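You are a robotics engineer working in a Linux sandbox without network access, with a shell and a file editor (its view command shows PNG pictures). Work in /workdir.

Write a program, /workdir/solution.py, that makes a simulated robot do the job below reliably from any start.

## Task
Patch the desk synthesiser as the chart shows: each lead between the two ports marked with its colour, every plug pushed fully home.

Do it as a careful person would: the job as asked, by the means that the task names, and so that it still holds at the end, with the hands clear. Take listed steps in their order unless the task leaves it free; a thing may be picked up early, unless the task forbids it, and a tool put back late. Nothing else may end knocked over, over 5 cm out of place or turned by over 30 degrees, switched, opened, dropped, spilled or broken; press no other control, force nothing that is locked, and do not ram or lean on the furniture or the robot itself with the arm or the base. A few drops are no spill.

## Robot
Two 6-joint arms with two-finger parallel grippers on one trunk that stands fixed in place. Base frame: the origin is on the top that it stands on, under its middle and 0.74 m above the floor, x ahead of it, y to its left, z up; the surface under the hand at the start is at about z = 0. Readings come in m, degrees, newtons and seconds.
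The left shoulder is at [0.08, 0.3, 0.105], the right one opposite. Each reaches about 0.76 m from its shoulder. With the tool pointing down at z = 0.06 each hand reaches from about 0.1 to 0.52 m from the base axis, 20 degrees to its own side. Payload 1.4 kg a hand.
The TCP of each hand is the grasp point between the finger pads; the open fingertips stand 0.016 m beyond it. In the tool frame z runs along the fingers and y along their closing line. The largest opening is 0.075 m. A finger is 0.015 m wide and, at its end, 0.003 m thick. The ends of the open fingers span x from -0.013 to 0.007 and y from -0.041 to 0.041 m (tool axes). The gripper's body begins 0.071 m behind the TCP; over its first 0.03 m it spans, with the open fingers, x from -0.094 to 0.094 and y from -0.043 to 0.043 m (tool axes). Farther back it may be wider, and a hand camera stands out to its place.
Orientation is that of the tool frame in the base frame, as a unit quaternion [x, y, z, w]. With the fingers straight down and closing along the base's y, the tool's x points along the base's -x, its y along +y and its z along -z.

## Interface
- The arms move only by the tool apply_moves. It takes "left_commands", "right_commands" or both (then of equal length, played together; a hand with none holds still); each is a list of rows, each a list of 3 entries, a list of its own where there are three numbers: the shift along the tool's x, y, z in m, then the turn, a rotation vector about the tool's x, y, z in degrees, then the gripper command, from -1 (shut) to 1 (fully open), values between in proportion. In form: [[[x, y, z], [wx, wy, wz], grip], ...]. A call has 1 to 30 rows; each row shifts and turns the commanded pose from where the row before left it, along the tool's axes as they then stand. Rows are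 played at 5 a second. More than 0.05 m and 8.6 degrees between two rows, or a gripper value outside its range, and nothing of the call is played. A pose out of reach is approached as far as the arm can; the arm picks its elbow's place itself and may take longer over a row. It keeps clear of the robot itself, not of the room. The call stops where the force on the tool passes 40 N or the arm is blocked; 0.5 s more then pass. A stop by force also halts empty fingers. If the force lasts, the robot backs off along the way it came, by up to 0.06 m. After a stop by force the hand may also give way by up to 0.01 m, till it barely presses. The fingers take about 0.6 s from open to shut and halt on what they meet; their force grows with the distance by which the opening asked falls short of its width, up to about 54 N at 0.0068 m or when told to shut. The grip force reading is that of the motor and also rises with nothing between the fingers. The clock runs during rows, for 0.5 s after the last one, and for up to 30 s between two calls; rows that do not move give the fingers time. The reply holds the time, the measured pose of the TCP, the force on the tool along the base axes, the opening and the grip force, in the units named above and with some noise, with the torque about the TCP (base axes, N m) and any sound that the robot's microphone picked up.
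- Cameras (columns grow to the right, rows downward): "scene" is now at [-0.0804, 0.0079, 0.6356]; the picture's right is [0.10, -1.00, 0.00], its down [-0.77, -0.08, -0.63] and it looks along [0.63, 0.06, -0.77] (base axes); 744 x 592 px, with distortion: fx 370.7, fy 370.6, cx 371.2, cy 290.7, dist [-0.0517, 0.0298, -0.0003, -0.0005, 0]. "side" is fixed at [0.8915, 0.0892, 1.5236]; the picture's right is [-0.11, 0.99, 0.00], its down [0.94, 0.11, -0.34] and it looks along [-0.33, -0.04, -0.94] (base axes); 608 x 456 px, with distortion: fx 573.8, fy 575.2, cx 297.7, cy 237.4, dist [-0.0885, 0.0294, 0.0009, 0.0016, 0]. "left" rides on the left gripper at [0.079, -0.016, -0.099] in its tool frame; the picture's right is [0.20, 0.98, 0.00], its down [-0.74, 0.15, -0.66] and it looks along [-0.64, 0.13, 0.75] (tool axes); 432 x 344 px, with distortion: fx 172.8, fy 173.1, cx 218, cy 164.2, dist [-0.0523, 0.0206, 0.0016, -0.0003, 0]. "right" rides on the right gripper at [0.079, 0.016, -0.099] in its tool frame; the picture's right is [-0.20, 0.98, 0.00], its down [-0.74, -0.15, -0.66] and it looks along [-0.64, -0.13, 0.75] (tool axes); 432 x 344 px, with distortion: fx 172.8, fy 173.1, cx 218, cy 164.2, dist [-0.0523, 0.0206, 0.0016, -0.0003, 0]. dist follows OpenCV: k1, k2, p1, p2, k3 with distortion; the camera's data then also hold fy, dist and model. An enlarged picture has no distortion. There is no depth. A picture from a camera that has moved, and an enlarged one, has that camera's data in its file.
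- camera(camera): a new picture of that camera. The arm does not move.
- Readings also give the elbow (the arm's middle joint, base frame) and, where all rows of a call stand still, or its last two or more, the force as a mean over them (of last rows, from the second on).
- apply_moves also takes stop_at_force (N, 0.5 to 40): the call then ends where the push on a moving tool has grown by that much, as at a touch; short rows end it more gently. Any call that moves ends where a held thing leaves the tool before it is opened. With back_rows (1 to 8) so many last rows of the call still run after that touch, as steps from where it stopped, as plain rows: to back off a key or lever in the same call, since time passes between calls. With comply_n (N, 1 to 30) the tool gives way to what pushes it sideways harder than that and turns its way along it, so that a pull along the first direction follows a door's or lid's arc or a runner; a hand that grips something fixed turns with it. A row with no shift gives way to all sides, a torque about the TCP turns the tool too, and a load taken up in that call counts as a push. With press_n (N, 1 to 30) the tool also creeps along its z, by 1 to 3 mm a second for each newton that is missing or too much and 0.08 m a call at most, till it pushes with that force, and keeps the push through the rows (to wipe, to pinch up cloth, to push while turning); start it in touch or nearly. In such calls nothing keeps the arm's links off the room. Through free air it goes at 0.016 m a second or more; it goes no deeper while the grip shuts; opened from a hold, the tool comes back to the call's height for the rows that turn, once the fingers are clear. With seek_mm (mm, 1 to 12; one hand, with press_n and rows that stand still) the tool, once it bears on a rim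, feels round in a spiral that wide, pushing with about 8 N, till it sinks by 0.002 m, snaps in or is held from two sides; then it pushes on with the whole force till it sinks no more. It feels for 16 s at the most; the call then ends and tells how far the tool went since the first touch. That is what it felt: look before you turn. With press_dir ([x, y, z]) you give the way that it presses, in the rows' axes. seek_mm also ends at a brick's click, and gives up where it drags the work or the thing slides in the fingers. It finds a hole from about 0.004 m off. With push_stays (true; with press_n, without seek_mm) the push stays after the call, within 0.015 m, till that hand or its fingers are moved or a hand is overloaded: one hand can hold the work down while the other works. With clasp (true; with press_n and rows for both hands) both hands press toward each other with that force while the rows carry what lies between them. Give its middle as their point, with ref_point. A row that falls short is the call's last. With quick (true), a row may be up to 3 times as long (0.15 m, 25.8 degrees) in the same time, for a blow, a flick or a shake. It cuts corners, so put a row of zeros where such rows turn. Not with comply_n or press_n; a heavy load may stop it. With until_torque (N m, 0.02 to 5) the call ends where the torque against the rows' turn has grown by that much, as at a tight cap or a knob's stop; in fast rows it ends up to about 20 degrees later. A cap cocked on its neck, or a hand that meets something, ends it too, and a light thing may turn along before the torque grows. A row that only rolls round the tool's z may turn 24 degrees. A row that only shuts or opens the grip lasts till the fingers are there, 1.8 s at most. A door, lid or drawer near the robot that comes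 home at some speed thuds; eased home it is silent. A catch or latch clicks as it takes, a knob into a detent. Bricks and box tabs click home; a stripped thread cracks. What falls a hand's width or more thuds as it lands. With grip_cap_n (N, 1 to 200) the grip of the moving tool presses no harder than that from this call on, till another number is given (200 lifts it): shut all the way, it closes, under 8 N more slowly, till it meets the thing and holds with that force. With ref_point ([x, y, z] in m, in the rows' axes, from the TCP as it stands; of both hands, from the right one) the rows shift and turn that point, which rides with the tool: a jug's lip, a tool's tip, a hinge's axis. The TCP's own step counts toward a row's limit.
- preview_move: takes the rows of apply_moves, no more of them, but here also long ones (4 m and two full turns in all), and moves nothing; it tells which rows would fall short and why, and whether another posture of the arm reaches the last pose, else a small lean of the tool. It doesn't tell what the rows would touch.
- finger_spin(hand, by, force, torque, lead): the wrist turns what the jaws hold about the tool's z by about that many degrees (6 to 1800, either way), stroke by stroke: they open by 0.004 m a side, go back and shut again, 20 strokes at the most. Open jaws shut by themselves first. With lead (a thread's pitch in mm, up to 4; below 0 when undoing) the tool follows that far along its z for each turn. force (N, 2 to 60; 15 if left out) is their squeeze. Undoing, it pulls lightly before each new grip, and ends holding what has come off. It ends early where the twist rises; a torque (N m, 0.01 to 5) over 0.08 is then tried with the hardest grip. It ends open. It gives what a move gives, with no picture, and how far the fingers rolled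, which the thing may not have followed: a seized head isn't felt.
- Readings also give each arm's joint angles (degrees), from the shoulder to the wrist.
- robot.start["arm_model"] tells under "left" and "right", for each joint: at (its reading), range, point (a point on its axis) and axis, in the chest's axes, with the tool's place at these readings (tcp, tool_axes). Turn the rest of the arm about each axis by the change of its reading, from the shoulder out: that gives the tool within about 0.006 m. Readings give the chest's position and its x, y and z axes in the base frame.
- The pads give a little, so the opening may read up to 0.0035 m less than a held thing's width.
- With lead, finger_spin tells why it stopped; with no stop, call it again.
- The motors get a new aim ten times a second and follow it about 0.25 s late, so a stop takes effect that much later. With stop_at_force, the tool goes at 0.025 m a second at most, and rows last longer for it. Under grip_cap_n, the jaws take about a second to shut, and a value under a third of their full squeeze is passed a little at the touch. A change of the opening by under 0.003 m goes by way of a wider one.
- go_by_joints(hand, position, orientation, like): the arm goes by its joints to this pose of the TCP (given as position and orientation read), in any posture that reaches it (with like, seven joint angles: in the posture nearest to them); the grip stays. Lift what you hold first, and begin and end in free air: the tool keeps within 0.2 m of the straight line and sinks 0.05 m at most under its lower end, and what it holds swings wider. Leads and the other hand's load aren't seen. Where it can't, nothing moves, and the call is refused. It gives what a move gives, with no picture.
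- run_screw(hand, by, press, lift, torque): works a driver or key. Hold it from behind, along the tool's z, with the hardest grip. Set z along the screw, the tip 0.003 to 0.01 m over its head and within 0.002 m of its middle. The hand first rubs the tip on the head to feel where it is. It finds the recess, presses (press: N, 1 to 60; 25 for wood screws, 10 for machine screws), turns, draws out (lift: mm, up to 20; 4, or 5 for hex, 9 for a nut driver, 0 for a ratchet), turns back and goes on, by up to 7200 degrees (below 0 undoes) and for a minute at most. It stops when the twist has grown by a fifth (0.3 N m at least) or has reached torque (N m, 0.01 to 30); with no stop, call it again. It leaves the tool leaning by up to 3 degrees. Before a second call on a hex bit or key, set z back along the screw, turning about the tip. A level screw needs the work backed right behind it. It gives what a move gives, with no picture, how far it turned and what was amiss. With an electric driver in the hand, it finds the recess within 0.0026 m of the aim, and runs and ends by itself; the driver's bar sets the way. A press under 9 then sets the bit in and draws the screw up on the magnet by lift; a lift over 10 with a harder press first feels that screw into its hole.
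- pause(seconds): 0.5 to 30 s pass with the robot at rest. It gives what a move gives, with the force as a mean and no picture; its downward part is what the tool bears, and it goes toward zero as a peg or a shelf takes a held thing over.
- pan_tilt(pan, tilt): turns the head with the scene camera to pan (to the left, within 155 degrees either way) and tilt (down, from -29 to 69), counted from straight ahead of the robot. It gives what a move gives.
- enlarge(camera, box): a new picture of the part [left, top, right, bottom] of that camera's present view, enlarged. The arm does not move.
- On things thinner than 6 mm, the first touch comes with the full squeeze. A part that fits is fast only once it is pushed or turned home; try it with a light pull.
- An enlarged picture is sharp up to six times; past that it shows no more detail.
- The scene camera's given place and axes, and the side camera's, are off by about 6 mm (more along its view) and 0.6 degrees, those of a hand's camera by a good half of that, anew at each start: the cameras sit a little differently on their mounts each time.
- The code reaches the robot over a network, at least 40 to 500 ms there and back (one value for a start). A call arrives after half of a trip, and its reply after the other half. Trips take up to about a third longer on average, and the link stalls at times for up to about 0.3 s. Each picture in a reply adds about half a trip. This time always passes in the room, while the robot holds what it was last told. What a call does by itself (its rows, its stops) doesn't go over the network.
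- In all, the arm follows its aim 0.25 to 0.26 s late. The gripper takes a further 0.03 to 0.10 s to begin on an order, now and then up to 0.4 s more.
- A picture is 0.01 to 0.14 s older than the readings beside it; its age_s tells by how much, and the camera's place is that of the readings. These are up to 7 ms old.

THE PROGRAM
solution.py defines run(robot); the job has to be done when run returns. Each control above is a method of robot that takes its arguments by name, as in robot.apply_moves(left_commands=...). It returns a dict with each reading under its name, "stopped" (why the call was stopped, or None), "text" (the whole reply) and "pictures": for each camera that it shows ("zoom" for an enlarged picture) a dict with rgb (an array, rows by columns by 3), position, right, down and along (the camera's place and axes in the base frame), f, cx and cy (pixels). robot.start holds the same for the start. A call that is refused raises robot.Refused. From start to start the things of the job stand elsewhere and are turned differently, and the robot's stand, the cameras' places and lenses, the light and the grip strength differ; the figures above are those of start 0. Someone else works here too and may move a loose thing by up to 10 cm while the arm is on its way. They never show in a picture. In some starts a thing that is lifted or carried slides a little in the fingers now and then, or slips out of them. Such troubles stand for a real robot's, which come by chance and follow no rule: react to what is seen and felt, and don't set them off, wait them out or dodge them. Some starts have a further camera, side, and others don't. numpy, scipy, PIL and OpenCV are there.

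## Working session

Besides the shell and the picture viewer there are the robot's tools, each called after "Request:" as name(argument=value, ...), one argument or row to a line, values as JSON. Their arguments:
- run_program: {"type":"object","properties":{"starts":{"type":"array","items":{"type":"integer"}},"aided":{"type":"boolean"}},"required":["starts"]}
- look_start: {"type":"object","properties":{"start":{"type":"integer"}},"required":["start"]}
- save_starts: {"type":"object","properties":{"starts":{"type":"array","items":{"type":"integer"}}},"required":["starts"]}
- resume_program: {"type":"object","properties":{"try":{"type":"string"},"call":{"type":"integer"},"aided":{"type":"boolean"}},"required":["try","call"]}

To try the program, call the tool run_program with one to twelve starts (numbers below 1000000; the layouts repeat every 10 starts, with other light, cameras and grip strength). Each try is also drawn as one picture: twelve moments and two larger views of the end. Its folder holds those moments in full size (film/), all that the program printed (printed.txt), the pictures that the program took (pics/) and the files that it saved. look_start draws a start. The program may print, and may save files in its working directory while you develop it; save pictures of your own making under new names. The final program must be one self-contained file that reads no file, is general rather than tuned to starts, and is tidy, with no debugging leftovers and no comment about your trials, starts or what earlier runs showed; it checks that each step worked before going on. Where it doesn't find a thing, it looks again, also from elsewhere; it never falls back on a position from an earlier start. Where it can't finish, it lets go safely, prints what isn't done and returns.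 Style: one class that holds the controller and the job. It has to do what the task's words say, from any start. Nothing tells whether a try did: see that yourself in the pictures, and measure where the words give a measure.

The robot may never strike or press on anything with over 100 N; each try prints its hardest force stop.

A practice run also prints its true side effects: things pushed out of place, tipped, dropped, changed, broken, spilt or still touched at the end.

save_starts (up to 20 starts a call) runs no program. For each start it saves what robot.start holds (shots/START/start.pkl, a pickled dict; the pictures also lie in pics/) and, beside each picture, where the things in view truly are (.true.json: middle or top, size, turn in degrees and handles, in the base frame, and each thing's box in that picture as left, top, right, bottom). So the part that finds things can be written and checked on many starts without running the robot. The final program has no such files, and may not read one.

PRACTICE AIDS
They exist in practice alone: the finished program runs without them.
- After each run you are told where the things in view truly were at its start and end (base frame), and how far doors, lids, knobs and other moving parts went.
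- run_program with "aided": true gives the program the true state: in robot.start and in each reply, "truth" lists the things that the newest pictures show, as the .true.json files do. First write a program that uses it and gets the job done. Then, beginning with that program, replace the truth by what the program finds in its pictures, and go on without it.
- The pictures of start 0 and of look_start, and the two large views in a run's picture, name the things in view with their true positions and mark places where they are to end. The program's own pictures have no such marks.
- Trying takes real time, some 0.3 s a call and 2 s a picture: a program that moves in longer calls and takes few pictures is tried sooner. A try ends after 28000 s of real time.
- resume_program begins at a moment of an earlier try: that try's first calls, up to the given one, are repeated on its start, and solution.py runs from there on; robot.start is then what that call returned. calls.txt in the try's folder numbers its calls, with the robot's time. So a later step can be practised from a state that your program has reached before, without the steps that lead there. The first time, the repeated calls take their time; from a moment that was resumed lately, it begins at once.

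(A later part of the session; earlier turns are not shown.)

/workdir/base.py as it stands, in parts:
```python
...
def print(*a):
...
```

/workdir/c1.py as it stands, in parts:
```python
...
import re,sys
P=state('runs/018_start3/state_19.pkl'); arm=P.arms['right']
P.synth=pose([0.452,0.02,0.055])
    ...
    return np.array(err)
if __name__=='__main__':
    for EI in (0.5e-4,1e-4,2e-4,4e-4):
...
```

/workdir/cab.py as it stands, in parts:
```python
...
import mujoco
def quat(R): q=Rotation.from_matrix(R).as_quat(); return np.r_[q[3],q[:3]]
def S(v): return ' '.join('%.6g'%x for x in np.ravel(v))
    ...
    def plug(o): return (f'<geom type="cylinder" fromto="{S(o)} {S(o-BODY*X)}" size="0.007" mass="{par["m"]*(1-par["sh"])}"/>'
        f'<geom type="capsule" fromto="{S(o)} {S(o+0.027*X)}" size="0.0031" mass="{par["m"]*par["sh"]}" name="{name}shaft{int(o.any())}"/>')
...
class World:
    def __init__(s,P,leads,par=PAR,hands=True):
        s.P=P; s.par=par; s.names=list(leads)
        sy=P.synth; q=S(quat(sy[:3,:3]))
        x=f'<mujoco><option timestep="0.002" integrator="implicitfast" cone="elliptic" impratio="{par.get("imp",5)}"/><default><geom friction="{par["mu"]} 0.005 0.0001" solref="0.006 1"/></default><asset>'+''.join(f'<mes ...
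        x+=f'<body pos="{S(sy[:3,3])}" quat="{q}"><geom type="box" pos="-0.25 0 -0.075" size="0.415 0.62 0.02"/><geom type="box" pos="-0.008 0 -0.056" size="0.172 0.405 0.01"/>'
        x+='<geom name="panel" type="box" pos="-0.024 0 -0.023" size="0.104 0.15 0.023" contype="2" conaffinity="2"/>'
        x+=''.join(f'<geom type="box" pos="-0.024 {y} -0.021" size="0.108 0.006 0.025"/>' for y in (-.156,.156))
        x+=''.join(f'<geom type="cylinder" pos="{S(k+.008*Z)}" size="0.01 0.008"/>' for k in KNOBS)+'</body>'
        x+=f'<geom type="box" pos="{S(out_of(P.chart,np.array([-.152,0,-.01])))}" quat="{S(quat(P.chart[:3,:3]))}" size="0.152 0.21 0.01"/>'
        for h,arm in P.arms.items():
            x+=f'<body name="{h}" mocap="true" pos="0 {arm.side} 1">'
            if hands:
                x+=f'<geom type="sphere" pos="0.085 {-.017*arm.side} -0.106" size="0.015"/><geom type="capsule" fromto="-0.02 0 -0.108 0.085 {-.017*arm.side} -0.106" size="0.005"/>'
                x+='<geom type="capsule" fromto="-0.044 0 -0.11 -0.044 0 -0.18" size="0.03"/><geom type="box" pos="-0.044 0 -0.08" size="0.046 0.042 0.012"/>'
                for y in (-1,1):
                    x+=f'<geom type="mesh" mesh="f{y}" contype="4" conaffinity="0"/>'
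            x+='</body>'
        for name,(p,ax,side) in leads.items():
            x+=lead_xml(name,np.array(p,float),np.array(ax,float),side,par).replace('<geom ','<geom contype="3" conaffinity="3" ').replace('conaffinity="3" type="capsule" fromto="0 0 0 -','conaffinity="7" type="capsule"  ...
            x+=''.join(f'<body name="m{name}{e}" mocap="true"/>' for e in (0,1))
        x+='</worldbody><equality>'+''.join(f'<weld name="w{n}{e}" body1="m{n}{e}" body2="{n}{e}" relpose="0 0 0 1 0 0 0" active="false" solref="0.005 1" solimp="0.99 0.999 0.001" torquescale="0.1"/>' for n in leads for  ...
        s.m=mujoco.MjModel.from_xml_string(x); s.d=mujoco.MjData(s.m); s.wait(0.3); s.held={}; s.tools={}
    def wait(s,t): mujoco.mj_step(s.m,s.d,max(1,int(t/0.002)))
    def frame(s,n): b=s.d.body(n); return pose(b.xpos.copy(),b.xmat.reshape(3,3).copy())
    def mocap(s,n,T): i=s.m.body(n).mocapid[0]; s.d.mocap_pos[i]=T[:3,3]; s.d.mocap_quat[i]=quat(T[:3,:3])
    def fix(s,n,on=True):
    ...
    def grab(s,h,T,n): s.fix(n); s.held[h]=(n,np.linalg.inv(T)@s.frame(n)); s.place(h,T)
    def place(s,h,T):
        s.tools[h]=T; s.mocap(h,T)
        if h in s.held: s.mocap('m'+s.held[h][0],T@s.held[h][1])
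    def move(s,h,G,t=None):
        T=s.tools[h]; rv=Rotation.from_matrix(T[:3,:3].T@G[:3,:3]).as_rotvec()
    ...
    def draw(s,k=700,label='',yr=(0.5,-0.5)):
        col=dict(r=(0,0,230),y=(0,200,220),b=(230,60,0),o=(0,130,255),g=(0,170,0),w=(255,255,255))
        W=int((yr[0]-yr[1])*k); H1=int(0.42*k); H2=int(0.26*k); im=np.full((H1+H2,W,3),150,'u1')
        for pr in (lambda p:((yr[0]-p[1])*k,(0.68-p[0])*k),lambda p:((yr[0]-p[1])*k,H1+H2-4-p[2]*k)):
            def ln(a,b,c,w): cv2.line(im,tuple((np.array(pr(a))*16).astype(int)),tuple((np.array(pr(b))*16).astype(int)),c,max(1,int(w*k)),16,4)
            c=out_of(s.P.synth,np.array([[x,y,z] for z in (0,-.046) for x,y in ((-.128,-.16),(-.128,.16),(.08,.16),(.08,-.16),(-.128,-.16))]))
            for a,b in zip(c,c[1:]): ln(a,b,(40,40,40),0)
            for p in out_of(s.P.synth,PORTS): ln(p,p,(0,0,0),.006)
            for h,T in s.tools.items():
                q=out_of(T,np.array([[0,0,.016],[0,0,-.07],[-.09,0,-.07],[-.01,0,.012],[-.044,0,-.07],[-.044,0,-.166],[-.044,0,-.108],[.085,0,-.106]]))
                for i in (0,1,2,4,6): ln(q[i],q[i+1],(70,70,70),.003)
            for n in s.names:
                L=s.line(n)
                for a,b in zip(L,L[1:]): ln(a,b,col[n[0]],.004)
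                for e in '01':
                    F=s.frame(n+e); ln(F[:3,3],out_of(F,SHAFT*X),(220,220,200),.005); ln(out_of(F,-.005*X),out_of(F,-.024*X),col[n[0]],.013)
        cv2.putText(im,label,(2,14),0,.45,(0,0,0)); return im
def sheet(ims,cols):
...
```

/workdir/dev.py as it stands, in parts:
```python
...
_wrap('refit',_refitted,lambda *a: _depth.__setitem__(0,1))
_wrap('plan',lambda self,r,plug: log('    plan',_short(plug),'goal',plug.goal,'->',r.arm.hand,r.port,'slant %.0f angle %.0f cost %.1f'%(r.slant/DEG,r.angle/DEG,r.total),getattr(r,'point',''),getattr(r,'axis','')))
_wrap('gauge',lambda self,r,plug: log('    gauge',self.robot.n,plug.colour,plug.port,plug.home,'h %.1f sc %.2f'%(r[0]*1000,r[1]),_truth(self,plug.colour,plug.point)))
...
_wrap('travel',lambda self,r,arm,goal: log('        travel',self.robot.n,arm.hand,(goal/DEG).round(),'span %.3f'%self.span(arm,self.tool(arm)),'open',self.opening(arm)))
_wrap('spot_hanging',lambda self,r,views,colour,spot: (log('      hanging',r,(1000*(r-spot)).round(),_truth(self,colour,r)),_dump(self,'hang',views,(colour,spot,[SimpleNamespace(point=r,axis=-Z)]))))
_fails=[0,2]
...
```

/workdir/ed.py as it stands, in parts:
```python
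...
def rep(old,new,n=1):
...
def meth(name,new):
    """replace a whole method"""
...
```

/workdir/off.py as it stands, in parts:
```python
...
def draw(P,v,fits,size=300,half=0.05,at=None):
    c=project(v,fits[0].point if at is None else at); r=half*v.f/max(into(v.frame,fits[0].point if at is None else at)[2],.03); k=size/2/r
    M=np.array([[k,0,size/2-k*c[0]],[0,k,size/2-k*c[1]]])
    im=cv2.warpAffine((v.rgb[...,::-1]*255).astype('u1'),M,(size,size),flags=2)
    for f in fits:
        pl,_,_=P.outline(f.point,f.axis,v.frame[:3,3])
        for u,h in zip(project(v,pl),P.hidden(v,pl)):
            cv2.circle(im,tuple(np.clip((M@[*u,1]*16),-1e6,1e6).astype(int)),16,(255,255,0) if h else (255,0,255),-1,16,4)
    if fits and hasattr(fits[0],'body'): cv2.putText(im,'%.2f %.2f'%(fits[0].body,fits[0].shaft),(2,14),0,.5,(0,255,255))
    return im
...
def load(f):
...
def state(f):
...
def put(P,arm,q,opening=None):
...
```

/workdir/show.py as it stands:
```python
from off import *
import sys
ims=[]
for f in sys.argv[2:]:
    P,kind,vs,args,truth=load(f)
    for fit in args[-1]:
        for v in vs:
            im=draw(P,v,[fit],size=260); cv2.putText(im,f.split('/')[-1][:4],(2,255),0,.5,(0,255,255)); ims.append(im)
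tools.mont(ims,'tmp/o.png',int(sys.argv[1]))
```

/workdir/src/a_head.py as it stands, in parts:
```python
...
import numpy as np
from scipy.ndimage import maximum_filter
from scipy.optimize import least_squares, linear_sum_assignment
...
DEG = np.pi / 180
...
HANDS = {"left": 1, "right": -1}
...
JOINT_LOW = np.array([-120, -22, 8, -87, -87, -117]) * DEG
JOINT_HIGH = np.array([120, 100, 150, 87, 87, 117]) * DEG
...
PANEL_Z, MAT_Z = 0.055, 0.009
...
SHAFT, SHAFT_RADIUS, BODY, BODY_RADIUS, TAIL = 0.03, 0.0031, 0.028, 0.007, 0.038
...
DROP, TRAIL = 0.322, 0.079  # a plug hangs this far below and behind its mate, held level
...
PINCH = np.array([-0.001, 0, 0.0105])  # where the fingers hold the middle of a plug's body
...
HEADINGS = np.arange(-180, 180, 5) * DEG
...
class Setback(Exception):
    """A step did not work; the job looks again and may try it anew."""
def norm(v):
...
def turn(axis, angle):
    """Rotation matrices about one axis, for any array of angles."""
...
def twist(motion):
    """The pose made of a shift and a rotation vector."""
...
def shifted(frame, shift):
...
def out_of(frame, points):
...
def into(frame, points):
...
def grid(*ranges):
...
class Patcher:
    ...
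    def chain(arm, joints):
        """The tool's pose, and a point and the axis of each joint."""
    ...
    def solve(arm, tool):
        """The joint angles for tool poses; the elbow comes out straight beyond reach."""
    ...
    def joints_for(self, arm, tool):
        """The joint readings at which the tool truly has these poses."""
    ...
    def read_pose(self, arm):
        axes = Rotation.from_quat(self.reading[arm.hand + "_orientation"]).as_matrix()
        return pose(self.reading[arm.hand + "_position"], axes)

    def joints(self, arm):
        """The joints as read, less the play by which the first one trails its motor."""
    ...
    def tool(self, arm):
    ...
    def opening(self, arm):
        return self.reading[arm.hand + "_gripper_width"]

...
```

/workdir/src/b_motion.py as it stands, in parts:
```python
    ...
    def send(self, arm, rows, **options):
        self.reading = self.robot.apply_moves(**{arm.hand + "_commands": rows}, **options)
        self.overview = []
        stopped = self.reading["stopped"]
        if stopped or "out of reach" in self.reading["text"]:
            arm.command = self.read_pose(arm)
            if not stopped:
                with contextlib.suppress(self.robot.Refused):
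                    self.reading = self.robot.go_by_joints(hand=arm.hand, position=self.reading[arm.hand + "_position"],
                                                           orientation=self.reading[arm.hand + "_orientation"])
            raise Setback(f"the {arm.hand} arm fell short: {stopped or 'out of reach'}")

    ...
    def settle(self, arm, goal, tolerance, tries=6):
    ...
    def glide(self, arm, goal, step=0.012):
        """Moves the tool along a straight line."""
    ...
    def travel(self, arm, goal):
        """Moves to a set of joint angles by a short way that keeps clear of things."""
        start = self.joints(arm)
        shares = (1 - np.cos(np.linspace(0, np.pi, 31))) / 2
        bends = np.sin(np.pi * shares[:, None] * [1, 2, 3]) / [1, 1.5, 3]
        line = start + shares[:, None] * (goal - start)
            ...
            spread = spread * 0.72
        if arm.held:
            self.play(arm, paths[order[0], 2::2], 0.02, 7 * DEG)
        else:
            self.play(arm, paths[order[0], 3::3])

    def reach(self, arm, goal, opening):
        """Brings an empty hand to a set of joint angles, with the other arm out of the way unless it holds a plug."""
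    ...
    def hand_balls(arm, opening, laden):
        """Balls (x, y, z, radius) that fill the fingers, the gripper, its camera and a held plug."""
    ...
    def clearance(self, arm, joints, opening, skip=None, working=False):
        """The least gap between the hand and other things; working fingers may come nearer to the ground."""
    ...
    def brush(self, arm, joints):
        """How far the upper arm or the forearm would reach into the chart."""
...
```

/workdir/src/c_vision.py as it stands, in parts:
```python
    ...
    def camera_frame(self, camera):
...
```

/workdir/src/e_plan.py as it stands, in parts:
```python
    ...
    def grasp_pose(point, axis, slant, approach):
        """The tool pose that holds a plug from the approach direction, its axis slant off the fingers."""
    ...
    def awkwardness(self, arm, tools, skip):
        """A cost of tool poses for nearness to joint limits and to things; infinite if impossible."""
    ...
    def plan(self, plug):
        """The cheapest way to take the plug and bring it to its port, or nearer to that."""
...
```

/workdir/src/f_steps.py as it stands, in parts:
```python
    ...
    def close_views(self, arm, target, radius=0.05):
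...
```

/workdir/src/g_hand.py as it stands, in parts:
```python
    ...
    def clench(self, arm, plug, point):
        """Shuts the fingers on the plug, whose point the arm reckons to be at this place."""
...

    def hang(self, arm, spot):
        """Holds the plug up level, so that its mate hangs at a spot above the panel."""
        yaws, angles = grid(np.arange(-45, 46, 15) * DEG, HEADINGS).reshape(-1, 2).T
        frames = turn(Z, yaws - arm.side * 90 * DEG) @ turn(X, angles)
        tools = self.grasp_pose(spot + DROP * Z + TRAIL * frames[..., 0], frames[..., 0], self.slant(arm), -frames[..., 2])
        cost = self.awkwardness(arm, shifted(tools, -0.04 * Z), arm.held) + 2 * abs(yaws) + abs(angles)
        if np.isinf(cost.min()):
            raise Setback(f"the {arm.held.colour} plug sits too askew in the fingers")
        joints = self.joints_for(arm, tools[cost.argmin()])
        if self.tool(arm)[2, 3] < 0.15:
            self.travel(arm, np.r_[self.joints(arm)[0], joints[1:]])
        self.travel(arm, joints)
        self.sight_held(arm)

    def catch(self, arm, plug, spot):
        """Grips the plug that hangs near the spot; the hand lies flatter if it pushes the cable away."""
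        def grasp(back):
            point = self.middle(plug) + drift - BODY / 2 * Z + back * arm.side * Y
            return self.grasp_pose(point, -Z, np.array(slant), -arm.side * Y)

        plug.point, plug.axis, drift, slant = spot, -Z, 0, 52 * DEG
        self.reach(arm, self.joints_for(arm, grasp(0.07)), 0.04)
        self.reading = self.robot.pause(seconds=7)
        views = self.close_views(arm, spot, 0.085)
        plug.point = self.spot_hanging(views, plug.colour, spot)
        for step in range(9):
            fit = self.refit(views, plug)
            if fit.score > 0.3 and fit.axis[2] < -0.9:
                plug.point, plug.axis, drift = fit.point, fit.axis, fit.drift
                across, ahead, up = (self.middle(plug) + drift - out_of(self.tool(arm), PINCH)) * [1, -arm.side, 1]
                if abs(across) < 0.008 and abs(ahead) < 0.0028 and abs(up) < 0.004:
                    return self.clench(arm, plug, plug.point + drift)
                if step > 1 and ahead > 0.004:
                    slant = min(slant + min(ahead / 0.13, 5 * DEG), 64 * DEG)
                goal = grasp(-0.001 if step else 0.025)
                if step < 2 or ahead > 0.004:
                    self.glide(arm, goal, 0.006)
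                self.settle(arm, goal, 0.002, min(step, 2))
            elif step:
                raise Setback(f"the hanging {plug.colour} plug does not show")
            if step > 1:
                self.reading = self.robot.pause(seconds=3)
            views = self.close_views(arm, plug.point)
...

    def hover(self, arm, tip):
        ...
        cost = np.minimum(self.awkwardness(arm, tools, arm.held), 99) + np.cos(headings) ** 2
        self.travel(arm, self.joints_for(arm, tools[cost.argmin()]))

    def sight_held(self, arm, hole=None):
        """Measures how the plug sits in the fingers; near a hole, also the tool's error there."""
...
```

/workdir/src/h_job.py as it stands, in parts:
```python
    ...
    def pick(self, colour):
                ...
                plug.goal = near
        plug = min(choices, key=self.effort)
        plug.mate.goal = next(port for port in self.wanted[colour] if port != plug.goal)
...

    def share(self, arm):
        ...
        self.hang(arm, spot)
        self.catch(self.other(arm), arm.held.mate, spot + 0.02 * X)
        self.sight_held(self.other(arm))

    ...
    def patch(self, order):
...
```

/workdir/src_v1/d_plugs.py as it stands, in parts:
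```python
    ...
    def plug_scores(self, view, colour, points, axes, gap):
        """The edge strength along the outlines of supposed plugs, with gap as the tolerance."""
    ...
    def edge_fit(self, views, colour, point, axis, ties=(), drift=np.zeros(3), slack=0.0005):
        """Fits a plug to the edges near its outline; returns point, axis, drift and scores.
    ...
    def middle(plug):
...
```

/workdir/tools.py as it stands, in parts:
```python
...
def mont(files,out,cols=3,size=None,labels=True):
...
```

View /workdir/tmp/o.png

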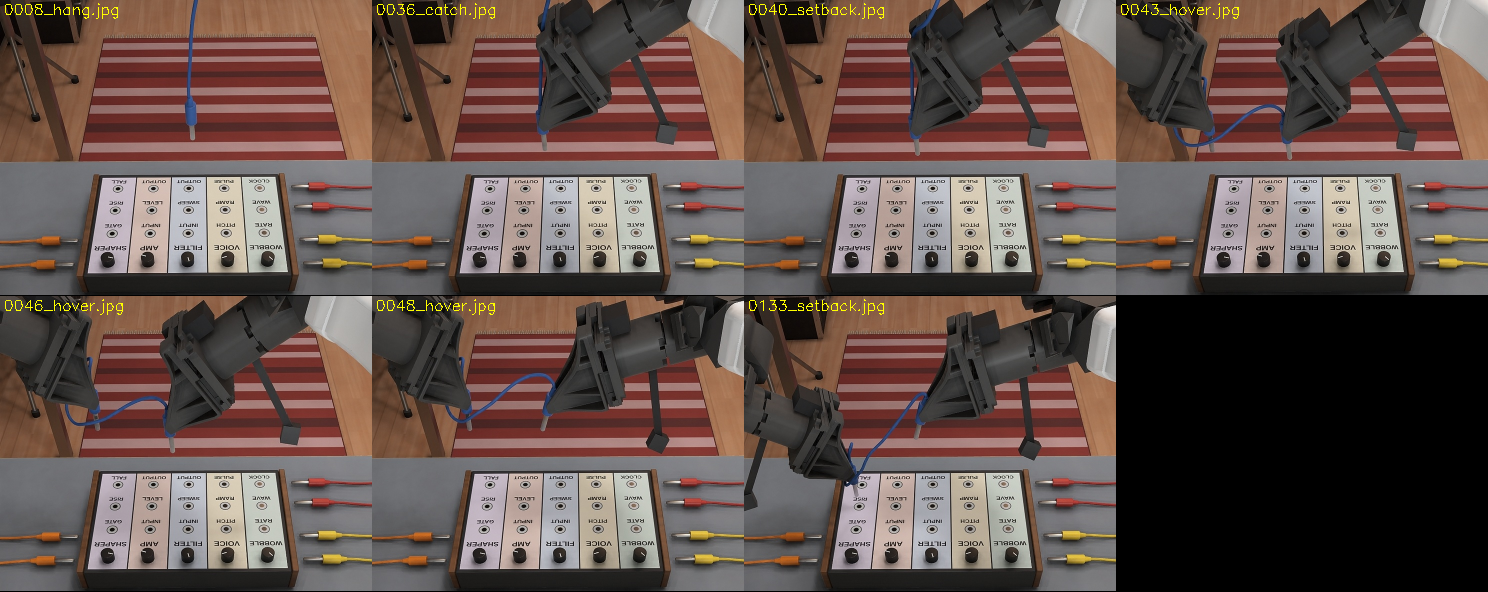

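```bash
cd /workdir && python3 - <<'EOF'
import tools,glob,cv2
r='runs/025_start3'
a=[cv2.imread(f'{r}/snaps/{n}.jpg') for n in ('0040_setback','0043_hover','0133_setback')]
fs=sorted(glob.glob(r+'/film/*.png')); print(fs)
b=[cv2.resize(cv2.imread(f)[20:260,170:470],(744,592)) for f in fs[6:9]]
tools.mont(a+b,'tmp/o.png',3,(520,414))
EOF
```

```text
['runs/025_start3/film/00_197s.png', 'runs/025_start3/film/01_207s.png', 'runs/025_start3/film/02_222s.png', 'runs/025_start3/film/03_238s.png', 'runs/025_start3/film/04_252s.png', 'runs/025_start3/film/05_265s.png', 'runs/025_start3/film/06_298s.png', 'runs/025_start3/film/07_315s.png', 'runs/025_start3/film/08_332s.png', 'runs/025_start3/film/09_349s.png', 'runs/025_start3/film/10_368s.png', 'runs/025_start3/film/11_381s.png']
```

View /workdir/tmp/o.png

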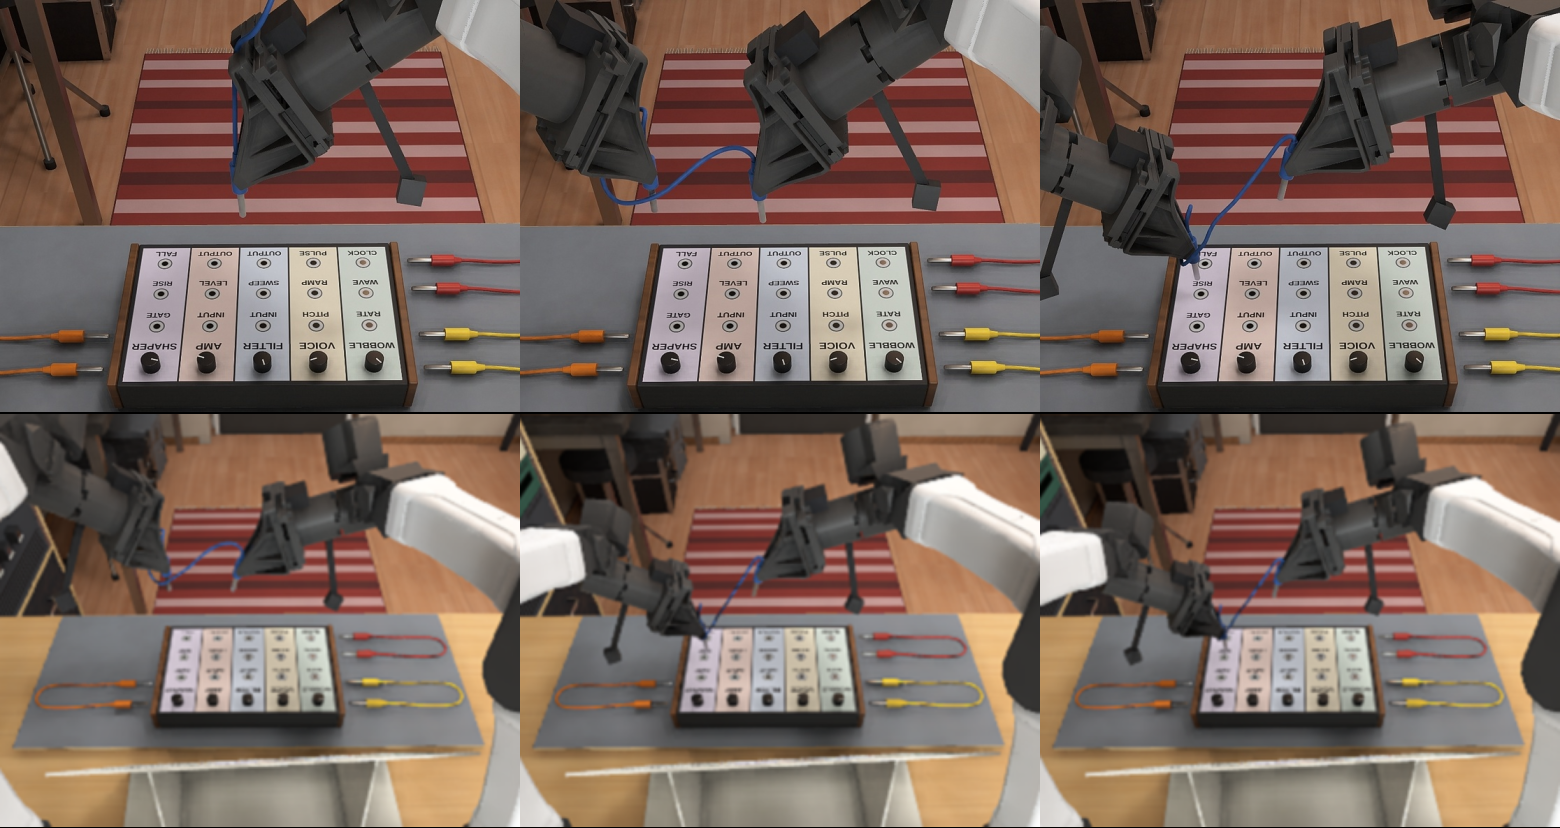

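```bash
cd /workdir && ls runs/025_start3/fits | head -12; python3 show.py 6 $(ls runs/025_start3/fits/*refit* | sed -n 2,6p) $(ls runs/025_start3/fits/0037*)
```

```text
0007_fit_1.pkl
0012_hang_2.pkl
0012_refit_3.pkl
0015_refit_4.pkl
0019_refit_5.pkl
0025_refit_6.pkl
0030_refit_7.pkl
0034_refit_8.pkl
0037_fit_9.pkl
0049_fit_10.pkl
0055_fit_11.pkl
0059_fit_12.pkl
```

View /workdir/tmp/o.png

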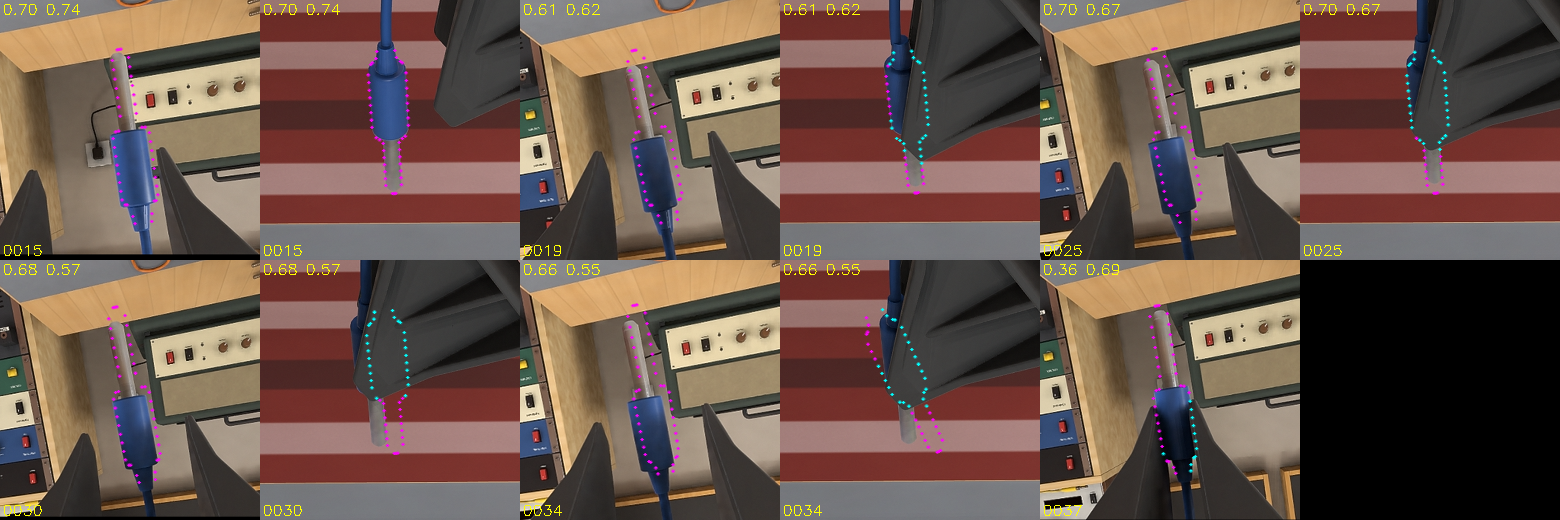

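```bash
cd /workdir && cat > p1.py <<'EOF'
from ed import *
meth('spot_hanging','''
    def spot_hanging(self, views, colour, point, steps):
        """Fits an upright plug near the point, which is first sought on ever finer grids."""
        for step in steps:
            points = point + step * grid(np.arange(-12, 13), np.arange(-12, 13), np.arange(-7, 8))
            near, far = (self.plug_scores(view, colour, points, -Z, 0.75 * step).mean(-1) for view in views)
            index = np.unravel_index(np.argmax(near * (0.2 + maximum_filter(far, 4))), near.shape)
            point = points[index]
        other = points.reshape(-1, 3)[np.argmax(far * np.exp(-(norm(points - point) / 0.012) ** 2))]
        return self.edge_fit(views, colour, other, -Z, (), point - other, 0.002)
''')
EOF
python3 p1.py; cat > e8.py <<'EOF'
from off import *
rng=np.random.default_rng(0)
for f in sorted(glob.glob('runs/02[45]_start3/fits/*refit*')):
    P,kind,vs,args,truth=load(f); old=args[-1][0]
    t=min([x for x in truth if x['name']=='blue patch plug'],key=lambda x:x['centre'][2]); c=np.array(t['centre'])
    t0=time.time()
    fit=P.spot_hanging(vs,'blue',c+rng.normal(size=3)*0.012,(0.004,0.0015))
    one=P.edge_fit(vs[:1],'blue',fit.point+fit.drift,fit.axis)
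    print(f[5:8],f[21:25],'old',((old.point+old.drift-0.004*old.axis-c)*1000).round(),'new',((fit.point+fit.drift-0.004*fit.axis-c)*1000).round(),((fit.point-0.004*fit.axis-c)*1000).round(),fit.axis[:2].round(2),t['tilt'],'%.2f %.2f'%(fit.body,fit.shaft),'hand',((one.point+one.drift-0.004*one.axis-c)*1000).round(),'%.1f'%(time.time()-t0))
EOF
python3 e8.py
```

```text
024 0012 old [15.  3.  2.] new [14.  0. -1.] [10.  0. -5.] [ 0.02 -0.03] 2 0.58 0.74 hand [13. -7.  2.] 1.5
024 0015 old [6. 1. 0.] new [6. 1. 0.] [ 4. -2. -2.] [ 0.02 -0.03] 2 0.72 0.73 hand [6. 3. 0.] 1.5
024 0020 old [ 2. -5.  2.] new [ 3. -0.  1.] [ 1. -2. -1.] [ 0.01 -0.21] 4 0.63 0.54 hand [4. 5. 1.] 1.5
024 0024 old [ 1. -1.  3.] new [ 1. -1.  3.] [-1. -4. -1.] [ 0.03 -0.06] 4 0.35 0.66 hand [3. 8. 0.] 1.6
024 0029 old [ 3. -7.  0.] new [ 3. -6.  1.] [ 1. -3. -2.] [ 0.03 -0.01] 2 0.69 0.68 hand [  3. -10.   2.] 1.4
024 0034 old [ 1. -6.  2.] new [3. 1. 3.] [ 2. -3.  2.] [ 0.03 -0.04] 3 0.67 0.68 hand [3. 1. 3.] 1.3
024 0039 old [ 1. -7.  2.] new [ 1. -7.  2.] [ 1. -4.  2.] [0.03 0.01] 3 0.71 0.69 hand [ 1. -7.  2.] 1.4
024 0057 old [-1.  5.  4.] new [-2.  1.  6.] [-3.  1.  5.] [-0.   -0.06] 6 0.42 0.70 hand [-2.  1.  7.] 1.6
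024 0060 old [ 18. -12.   2.] new [17. -8.  2.] [17. -7.  2.] [-0.03 -0.05] 2 0.36 0.42 hand [16. -9.  3.] 1.4
024 0066 old [  8. -10.  -0.] new [  8. -10.  -0.] [ 7. -7. -2.] [ 0.06 -0.01] 3 0.72 0.68 hand [  8. -14.  -0.] 1.4
024 0070 old [2. 3. 2.] new [ 2. -3.  1.] [ 2. -3.  1.] [ 0.05 -0.04] 4 0.54 0.72 hand [  1. -13.   4.] 1.4
024 0076 old [ 3. -4.  1.] new [ 3. -4.  1.] [ 3. -3.  0.] [ 0.04 -0.03] 3 0.51 0.69 hand [  2. -13.   4.] 1.4
024 0081 old [3. 1. 1.] new [3. 1. 1.] [ 3. -3. -1.] [ 0.04 -0.03] 3 0.74 0.66 hand [3. 1. 1.] 1.5
024 0087 old [0. 2. 1.] new [0. 2. 1.] [ 1. -3.  2.] [ 0.01 -0.04] 3 0.69 0.68 hand [0. 4. 1.] 1.4
025 0012 old [10. -4. -0.] new [10. -4. -0.] [ 7. -3. -3.] [ 0.03 -0.02] 1 0.72 0.73 hand [10. -4.  0.] 1.7
025 0015 old [ 3. -2.  0.] new [ 3. -2.  0.] [ 2. -3. -0.] [ 0.02 -0.02] 2 0.70 0.74 hand [ 3. -3.  0.] 1.4
025 0019 old [ 4. -3.  1.] new [ 4. -3.  1.] [ 2. -6. -2.] [ 0.03 -0.05] 3 0.61 0.61 hand [5. 0. 1.] 1.3
025 0025 old [ 4. -2.  1.] new [ 4. -2.  1.] [ 4. -3.  1.] [ 0.03 -0.02] 2 0.70 0.69 hand [ 4. -1.  1.] 1.7
025 0030 old [ 4. -4.  0.] new [ 4. -2.  0.] [ 2. -3. -2.] [ 0.02 -0.03] 2 0.73 0.69 hand [ 4. -2.  0.] 1.4
025 0034 old [ 4. -6.  1.] new [ 5. -1.  0.] [ 2. -3. -2.] [ 0.02 -0.03] 2 0.69 0.66 hand [ 5. -1.  0.] 1.3
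```

```bash
cd /workdir && cat > p1.py <<'EOF'
from ed import *
rep("        return self.edge_fit(views, colour, other, -Z, (), point - other, 0.002)",
"        ties = [(station, Y, other[1], 0.0007) for station in (SHAFT, -BODY)]\n        return self.edge_fit(views, colour, other, -Z, ties, point - other, 0.002)")
meth('play','''
    def play(self, arm, path, step=0.042, swing=7.8 * DEG, eased=False):
        """Sends the arm along straight pieces between sets of joint angles; eased, nothing is set swinging."""
        def hops(joints):
            poses = np.r_[[arm.command], self.chain(arm, joints)[0]]
            changes = np.linalg.inv(poses[:-1]) @ poses[1:]
            return changes[:, :3, 3], Rotation.from_matrix(changes[:, :3, :3]).as_rotvec()

        corners = np.array([self.solve(arm, arm.command), *path])
        fine = interp1d(np.linspace(0, 1, len(corners)), corners, axis=0)(np.linspace(0, 1, 20 * len(path) + 1))
        shifts, turns = hops(fine[1:])
        need = np.cumsum(np.r_[0, np.maximum(norm(shifts) / step, norm(turns) / swing) + 1e-6])
        shares = np.linspace(0, 1, int(max(2 * need[-1], 24) if eased else need[-1]) + 2)[1:]
        shares -= eased * np.sin(2 * np.pi * shares) / (2 * np.pi)
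        shifts, turns = hops(interp1d(need / need[-1], fine, axis=0)(np.clip(shares, 0, 1)))
        rows = [[shift, vector, arm.grip] for shift, vector in zip(shifts.tolist(), (turns / DEG).tolist())]
        arm.command = self.chain(arm, corners[-1])[0]
        for first in range(0, len(rows), 30):
            self.send(arm, rows[first:first + 30])
''')
rep("from scipy.ndimage","from scipy.interpolate import interp1d\nfrom scipy.ndimage")
rep('''        if arm.held:
            self.play(arm, paths[order[0], 2::2], 0.02, 7 * DEG)
        else:
            self.play(arm, paths[order[0], 3::3])
''','''        self.play(arm, paths[order[0], 1:], 0.022 if arm.held else 0.04)
''')
meth('hang','''
    def hang(self, arm, spot):
        """Holds the plug up level, so that its mate hangs at a spot above the panel.

        The hand rolls only while it points down, or the cable would wind round the fingers.
        """
        yaws, angles = grid(np.arange(-15, 46, 10) * DEG, HEADINGS).reshape(-1, 2).T
        frames = turn(Z, arm.side * yaws) @ turn(X, angles)
        tools = self.grasp_pose(spot + DROP * Z + TRAIL * frames[..., 0], frames[..., 0], self.slant(arm), -frames[..., 2])
        cost = self.awkwardness(arm, shifted(tools, -0.04 * Z), arm.held) + 2 * abs(yaws - 15 * DEG) + abs(angles)
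        if np.isinf(cost.min()):
            raise Setback(f"the {arm.held.colour} plug sits too askew in the fingers")
        now, goal = self.joints(arm), self.joints_for(arm, tools[cost.argmin()])
        if self.tool(arm)[2, 3] < 0.35:
            stoop = np.r_[now[0], np.array([2, 70, 80, 0]) * DEG]
            self.play(arm, [np.r_[stoop, now[5]], np.r_[stoop, goal[5]], np.r_[now[0], goal[1:]]], 0.025)
        self.play(arm, [goal], eased=True)
        self.sight_held(arm)
''')
meth('catch','''
    def catch(self, arm, plug, spot):
        """Grips the plug that hangs near the spot; the hand lies flatter if it pushes the cable away."""
        def grasp(back):
            return self.grasp_pose(plug.point + back * arm.side * Y, -Z, np.array(slant), -arm.side * Y)

        plug.point, plug.axis, slant = spot, -Z, 54 * DEG
        self.reach(arm, self.joints_for(arm, grasp(0.06)), 0.045)
        self.reading = self.robot.pause(seconds=5)
        for step in range(9):
            views = self.close_views(arm, plug.point, 0.055 if step else 0.085)
            fit = self.spot_hanging(views, plug.colour, plug.point, (0.0015,) if step else (0.004, 0.0015))
            if fit.score < 0.3:
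                raise Setback(f"the hanging {plug.colour} plug does not show")
            plug.point = self.middle(fit) + fit.drift * [1, 0, 1] - BODY / 2 * Z
            across, ahead, up = (self.middle(plug) - out_of(self.tool(arm), PINCH)) * [1, -arm.side, 1]
            if abs(across) < 0.009 and -0.005 < ahead < 0.002 and abs(up) < 0.004:
                return self.clench(arm, plug, plug.point)
            if step > 1 and ahead > 0.003:
                slant = min(slant + min(ahead / 0.13, 4 * DEG), 63 * DEG)
            goal = grasp(-0.002 if step else 0.025)
            if step < 2:
                self.glide(arm, goal, 0.007)
            self.settle(arm, goal, 0.001, min(step, 2))
            if step > 1:
                self.reading = self.robot.pause(seconds=2)
        raise Setback(f"the hanging {plug.colour} plug does not keep still")
''')
rep("        self.travel(arm, self.joints_for(arm, tools[cost.argmin()]))\n\n    def sight_held","        self.play(arm, [self.joints_for(arm, tools[cost.argmin()])], 0.025)\n\n    def sight_held")
rep("spot + 0.02 * X)","spot)")
meth('effort','')
rep("min(choices, key=self.effort)","min(choices, key=lambda plug: self.plan(plug).total)")
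EOF
python3 p1.py
python3 - <<'EOF'
s=open('/workdir/cab.py').read()
s=s.replace('''                for y in (-1,1):
                    x+=f'<geom type="mesh" mesh="f{y}" contype="4" conaffinity="0"/>'
            x+='</body>'
''','''            x+='</body>'
            for y in (-1,1):
                x+=f'<body name="{h}f{y}" mocap="true" pos="0 {arm.side} 1"><geom type="mesh" mesh="f{y}" contype="4" conaffinity="0"/></body>'
''')
s=s.replace("s.tools[h]=T; s.mocap(h,T)\n","s.tools[h]=T; s.mocap(h,T)\n        for y in (-1,1): s.mocap(f'{h}f{y}',shifted(T,y*(s.open[h]/2-.007)*T[:3,1]))\n")
s=s.replace("s.P=P; s.par=par;","s.open={'left':.014,'right':.014}; s.P=P; s.par=par;")
s=s.replace("def quat(R): q=Rotation.from_matrix(R).as_quat(); return np.r_[q[3],q[:3]]","def quat(R): q=np.zeros(4); mujoco.mju_mat2Quat(q,np.ascontiguousarray(R).ravel()); return q")
open('/workdir/cab.py','w').write(s)
EOF
cat > fake.py <<'EOF'
"""my own stand-in robot on the rough cable model; sight is replaced by the model's state"""
from cab import *
import sys,traceback
class Refused(Exception): pass
class Bot:
    Refused=Refused
    def __init__(s,P): s.P=P; s.t=0; s.n=0; s.T={h:P.read_pose(a) for h,a in P.arms.items()}; s.open={'left':.03,'right':.03}; s.ims=[]; s.worst={}; s.film=0; s.last=0
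    def world(s,leads):
        s.W=World(s.P,leads); s.W.open=s.open
        for h in s.T: s.W.place(h,s.T[h])
    def read(s,text=''):
        r=dict(time=s.t,stopped=None,text=text)
        for h,T in s.T.items():
            r[h+'_position']=T[:3,3]; r[h+'_orientation']=Rotation.from_matrix(T[:3,:3]).as_quat(); r[h+'_gripper_width']=s.open[h]-.0013*(h in s.W.held)
        return r
    def shot(s,label): s.ims.append(s.W.draw(430,label+' %.0f'%s.t,yr=s.yr))
    def pause(s,seconds): s.W.wait(seconds); s.t+=seconds; return s.read()
    def apply_moves(s,**k):
        h=next(x for x in HANDS if x+'_commands' in k); W=s.W; s.n+=1; P=s.P; arm=P.arms[h]
        for sh,rv,g in k[h+'_commands']:
            assert norm(sh)<=.05 and norm(rv)<=8.6,(sh,rv)
            s.T[h]=s.T[h]@twist(np.r_[sh,np.array(rv)*DEG]); want=(g+1)*.0375
            if h in W.held and want>.015:
                n=W.held.pop(h)[0]; F=W.frame(n)
                if not (F[2,0]<-.95 and F[2,3]<PANEL_Z+SHAFT-.003): W.fix(n,False)
            if h not in W.held:
                if want<.014<s.open[h]:
                    for n in [c+e for c in W.names for e in '01']:
                        F=W.frame(n); d=into(s.T[h],F[:3,3]-.014*F[:3,0])-PINCH
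                        if norm(d*[1,.4,1])<.008:
                            W.grab(h,shifted(s.T[h],d[1]*s.T[h][:3,1]),n); want=.014
                s.open[h]=want
            W.move(h,s.T[h],.2); s.t+=.2
            q=P.solve(arm,s.T[h]); P.reading=s.read()
            for key,v in (('limit',min((q-JOINT_LOW).min(),(JOINT_HIGH-q).min())/DEG),('gap',1000*P.clearance(arm,q,s.open[h],arm.held,True)),('hands',1000*s.apart()),('brush',-1000*P.brush(arm,q)),('pull',-s.pull())):
                s.worst[key]=min(s.worst.get(key,999),round(float(v),1))
            if s.film and s.t-s.last>s.film: s.last=s.t; s.shot('')
        W.wait(.8); s.t+=.8
        snap=h in W.held and W.frame(W.held[h][0])[2,0]<-.95 and W.frame(W.held[h][0])[2,3]<PANEL_Z+.0008
        return s.read('snap'*bool(snap))
    def pull(s):
        mujoco.mj_rnePostConstraint(s.W.m,s.W.d); return max(norm(s.W.d.body(n+'s10').cfrc_int[3:]) for n in s.W.names)
    def apart(s):
        P=s.P; B=[]
        for h,a in P.arms.items():
            b=P.hand_balls(a,s.open[h],False); L=P.chain(a,P.solve(a,s.T[h]))[1]
            B.append(np.r_[np.c_[out_of(s.T[h],b[:,:3]),b[:,3]],np.c_[np.r_[np.linspace(L[2],L[3],8),np.linspace(L[3],L[4],3)],np.full(11,.04)]])
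        return (cdist(B[0][:,:3],B[1][:,:3])-B[0][:,3:]-B[1][:,3]).min()
class Sim(Patcher):
    def true_fit(s,colour,near):
        F=min((s.robot.W.frame(colour[0]+e) for e in '01'),key=lambda F:norm(F[:3,3]-near))
        return SimpleNamespace(point=F[:3,3],axis=F[:3,0],drift=0*X,score=.7*(norm(F[:3,3]-near)<.06))
    def look(s,camera,*a): s.robot.pause(.5); return SimpleNamespace(frame=s.camera_frame(camera))
    def register(s,*a): return 20
    def track_panel(s): pass
    def refit(s,views,plug): return s.true_fit(plug.colour,plug.point)
    def spot_hanging(s,views,colour,point,steps):
        f=s.true_fit(colour,point)
        if s.loud: print('    hanging',(1000*(f.point-point)).round(),f.axis.round(2))
        return f
    def survey(s,colour,thorough=True):
        Fs=[s.robot.W.frame(colour[0]+e) for e in '01' if not s.robot.W.d.eq_active[s.robot.W.m.equality('w'+colour[0]+e).id]]
        for p,F in zip([p for p in s.plugs if p.colour==colour and p.port is None],Fs): p.point,p.axis=F[:3,3],F[:3,0]
    def sight_held(s,arm,hole=None):
        if arm.hand not in s.robot.W.held: raise Setback('not in the fingers')
        G=s.robot.W.held[arm.hand][1]; arm.grasp=SimpleNamespace(point=G[:3,3],axis=G[:3,0]); return np.eye(4)
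    def gauge(s,plug): return s.true_fit(plug.colour,plug.point).point[2]-PANEL_Z,.6
    def bear(s,arm,goal,force): s.play(arm,[s.joints_for(arm,shifted(goal,-np.sign(force)*.0004*Z))],.005,2*DEG)
    def note(s,setback):
        print('SETBACK',setback); s.robot.shot('setback'); s.fails-=1
        if s.fails<0: raise RuntimeError
def watch(name,pic=True):
    f=getattr(Sim,name)
    def g(s,*a,**k):
        r=f(s,*a,**k); b=s.robot; arm=a[0] if a and hasattr(a[0],'hand') else getattr(r,'arm',None)
        if s.loud or b.worst.get('pull',0)<-1 or b.worst.get('hands',99)<10 or b.worst.get('brush',0)<-6 or b.worst.get('limit',9)<0.1:
            print('  %-7s'%name,arm and arm.hand[0],a[1] if name=='enter' else '','t%.0f'%b.t,arm and arm.held and 'slant %.0f'%(s.slant(arm)/DEG),arm and (s.joints(arm)/DEG).round().astype(int),' '.join('%s %.1f'%x for x in b.worst.items()))
        b.worst={}
        if pic: b.shot(name)
        return r
    setattr(Sim,name,g)
def make(f='runs/018_start3/state_19.pkl',loud=True):
    P=state(f); P.__class__=Sim; P.loud=loud; P.fails=1
    for a in P.arms.values(): a.errors[:]=0; a.held=None; a.grip=0.; put(P,a,np.array([0,-12,82,70,0,0])*DEG)
    for p in P.plugs: p.port=p.goal=p.point=None; p.home=False
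    P.robot=Bot(P); P.robot.yr=(.45,-.45); return P
def mat_leads(P):
    return {c:(out_of(P.synth,np.array([x,y,-.039])),-np.sign(y)*P.synth[:3,1],np.sign(y)) for c,x,y in (('r',.042,-.208),('y',-.078,-.208),('b',.042,.208),('o',-.078,.208))}
if __name__=='__main__':
    for n in ('take','lift','hang','catch','hover','enter','seat','lay','leave'): watch(n,n not in('take','seat','lift'))
    P=make(); c=sys.argv[1]; P.robot.world({c[0]:mat_leads(P)[c[0]]}); t0=time.time()
    try: P.patch([c])
    except Exception: traceback.print_exc()
    print(time.time()-t0); sheet(P.robot.ims,4)
EOF
sed -i 's/H2=int(0.26\*k)/H2=int(0.6*k)/; s/H1=int(0.42\*k)/H1=int(0.45*k)/' cab.py; python3 fake.py blue
```

```text
  take    l  t11 slant 53 [ 11  41  72  67 -38 -77] limit 9.2 gap 0.1 hands 381.7 brush -0.0 pull -0.0
  lift    l  t13 slant 53 [ 11  38  66  76 -38 -77] limit 10.8 gap 16.5 hands 501.7 brush -0.0 pull -0.0
  hang    l  t29 slant 53 [-37   2  45  35  -1  84] limit 7.0 gap 68.6 hands 308.1 brush -0.0 pull -0.2
    hanging [ 12. -23.  -1.] [ 0.05 -0.   -1.  ]
    hanging [-4.  7. -0.] [ 0.03  0.02 -1.  ]
    hanging [ 0. -1.  0.] [ 0.03  0.01 -1.  ]
  catch   r  t47 slant 54 [ 32  24  38  82  44 -44] limit 1.9 gap 0.3 hands 123.7 brush -0.0 pull -0.2
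  hover   l  t51 slant 53 [-14  -5  77  65 -35  32] limit 17.3 gap 116.6 hands 61.5 brush -0.0 pull -0.1
  hover   l  t52 slant 53 [-11   8  64  67 -37  34] limit 20.1 gap 134.8 hands 89.1 brush -0.0 pull -0.0
  hover   r  t54 slant 53 [ 33  21  49  60  22 -15] limit 11.0 gap 158.6 hands 85.2 brush -0.0 pull -0.0
  enter   l 13 t67 slant 53 [ -9  15  89  48 -47  54] limit 0.3 gap 38.0 hands 63.5 brush -0.0 pull -0.1
  seat    l  t79 slant 53 [ -9  17  93  43 -47  54] limit 37.2 gap 12.6 hands 107.1 brush -0.0 pull -0.1
  leave   l  t89 None [  0 -12  82  70   0   0] limit 1.6 gap 4.9 hands 113.1 brush -0.0 pull -0.1
  enter   r 7 t101 slant 53 [ 27  33  65  53  46 -49] limit 0.0 gap 14.5 hands 224.7 brush -4.2 pull -0.1
  leave   r  t116 None [  0 -12  82  70   0   0] limit 0.0 gap 4.9 hands 263.1 brush -0.0 pull -0.0
  take    l  t130 slant 40 [-31  23  77  44 -18  23] limit 10.4 gap 0.4 hands 261.3 brush -0.0 pull -0.1
  lift    l  t137 slant 39 [-31  29  32  82 -18  23] limit 4.6 gap 30.1 hands 240.3 brush -0.0 pull -0.1
  enter   l 10 t151 slant 39 [-21  24  71  61 -31  46] limit 0.0 gap 29.8 hands 245.7 brush -0.0 pull -0.1
  seat    l  t163 slant 39 [-21  25  75  56 -31  46] limit 26.0 gap 12.9 hands 325.4 brush -0.0 pull -0.1
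  leave   l  t174 None [  0 -12  82  70   0   0] limit 0.0 gap 4.8 hands 298.0 brush -0.0 pull -0.1
51.73102593421936
```

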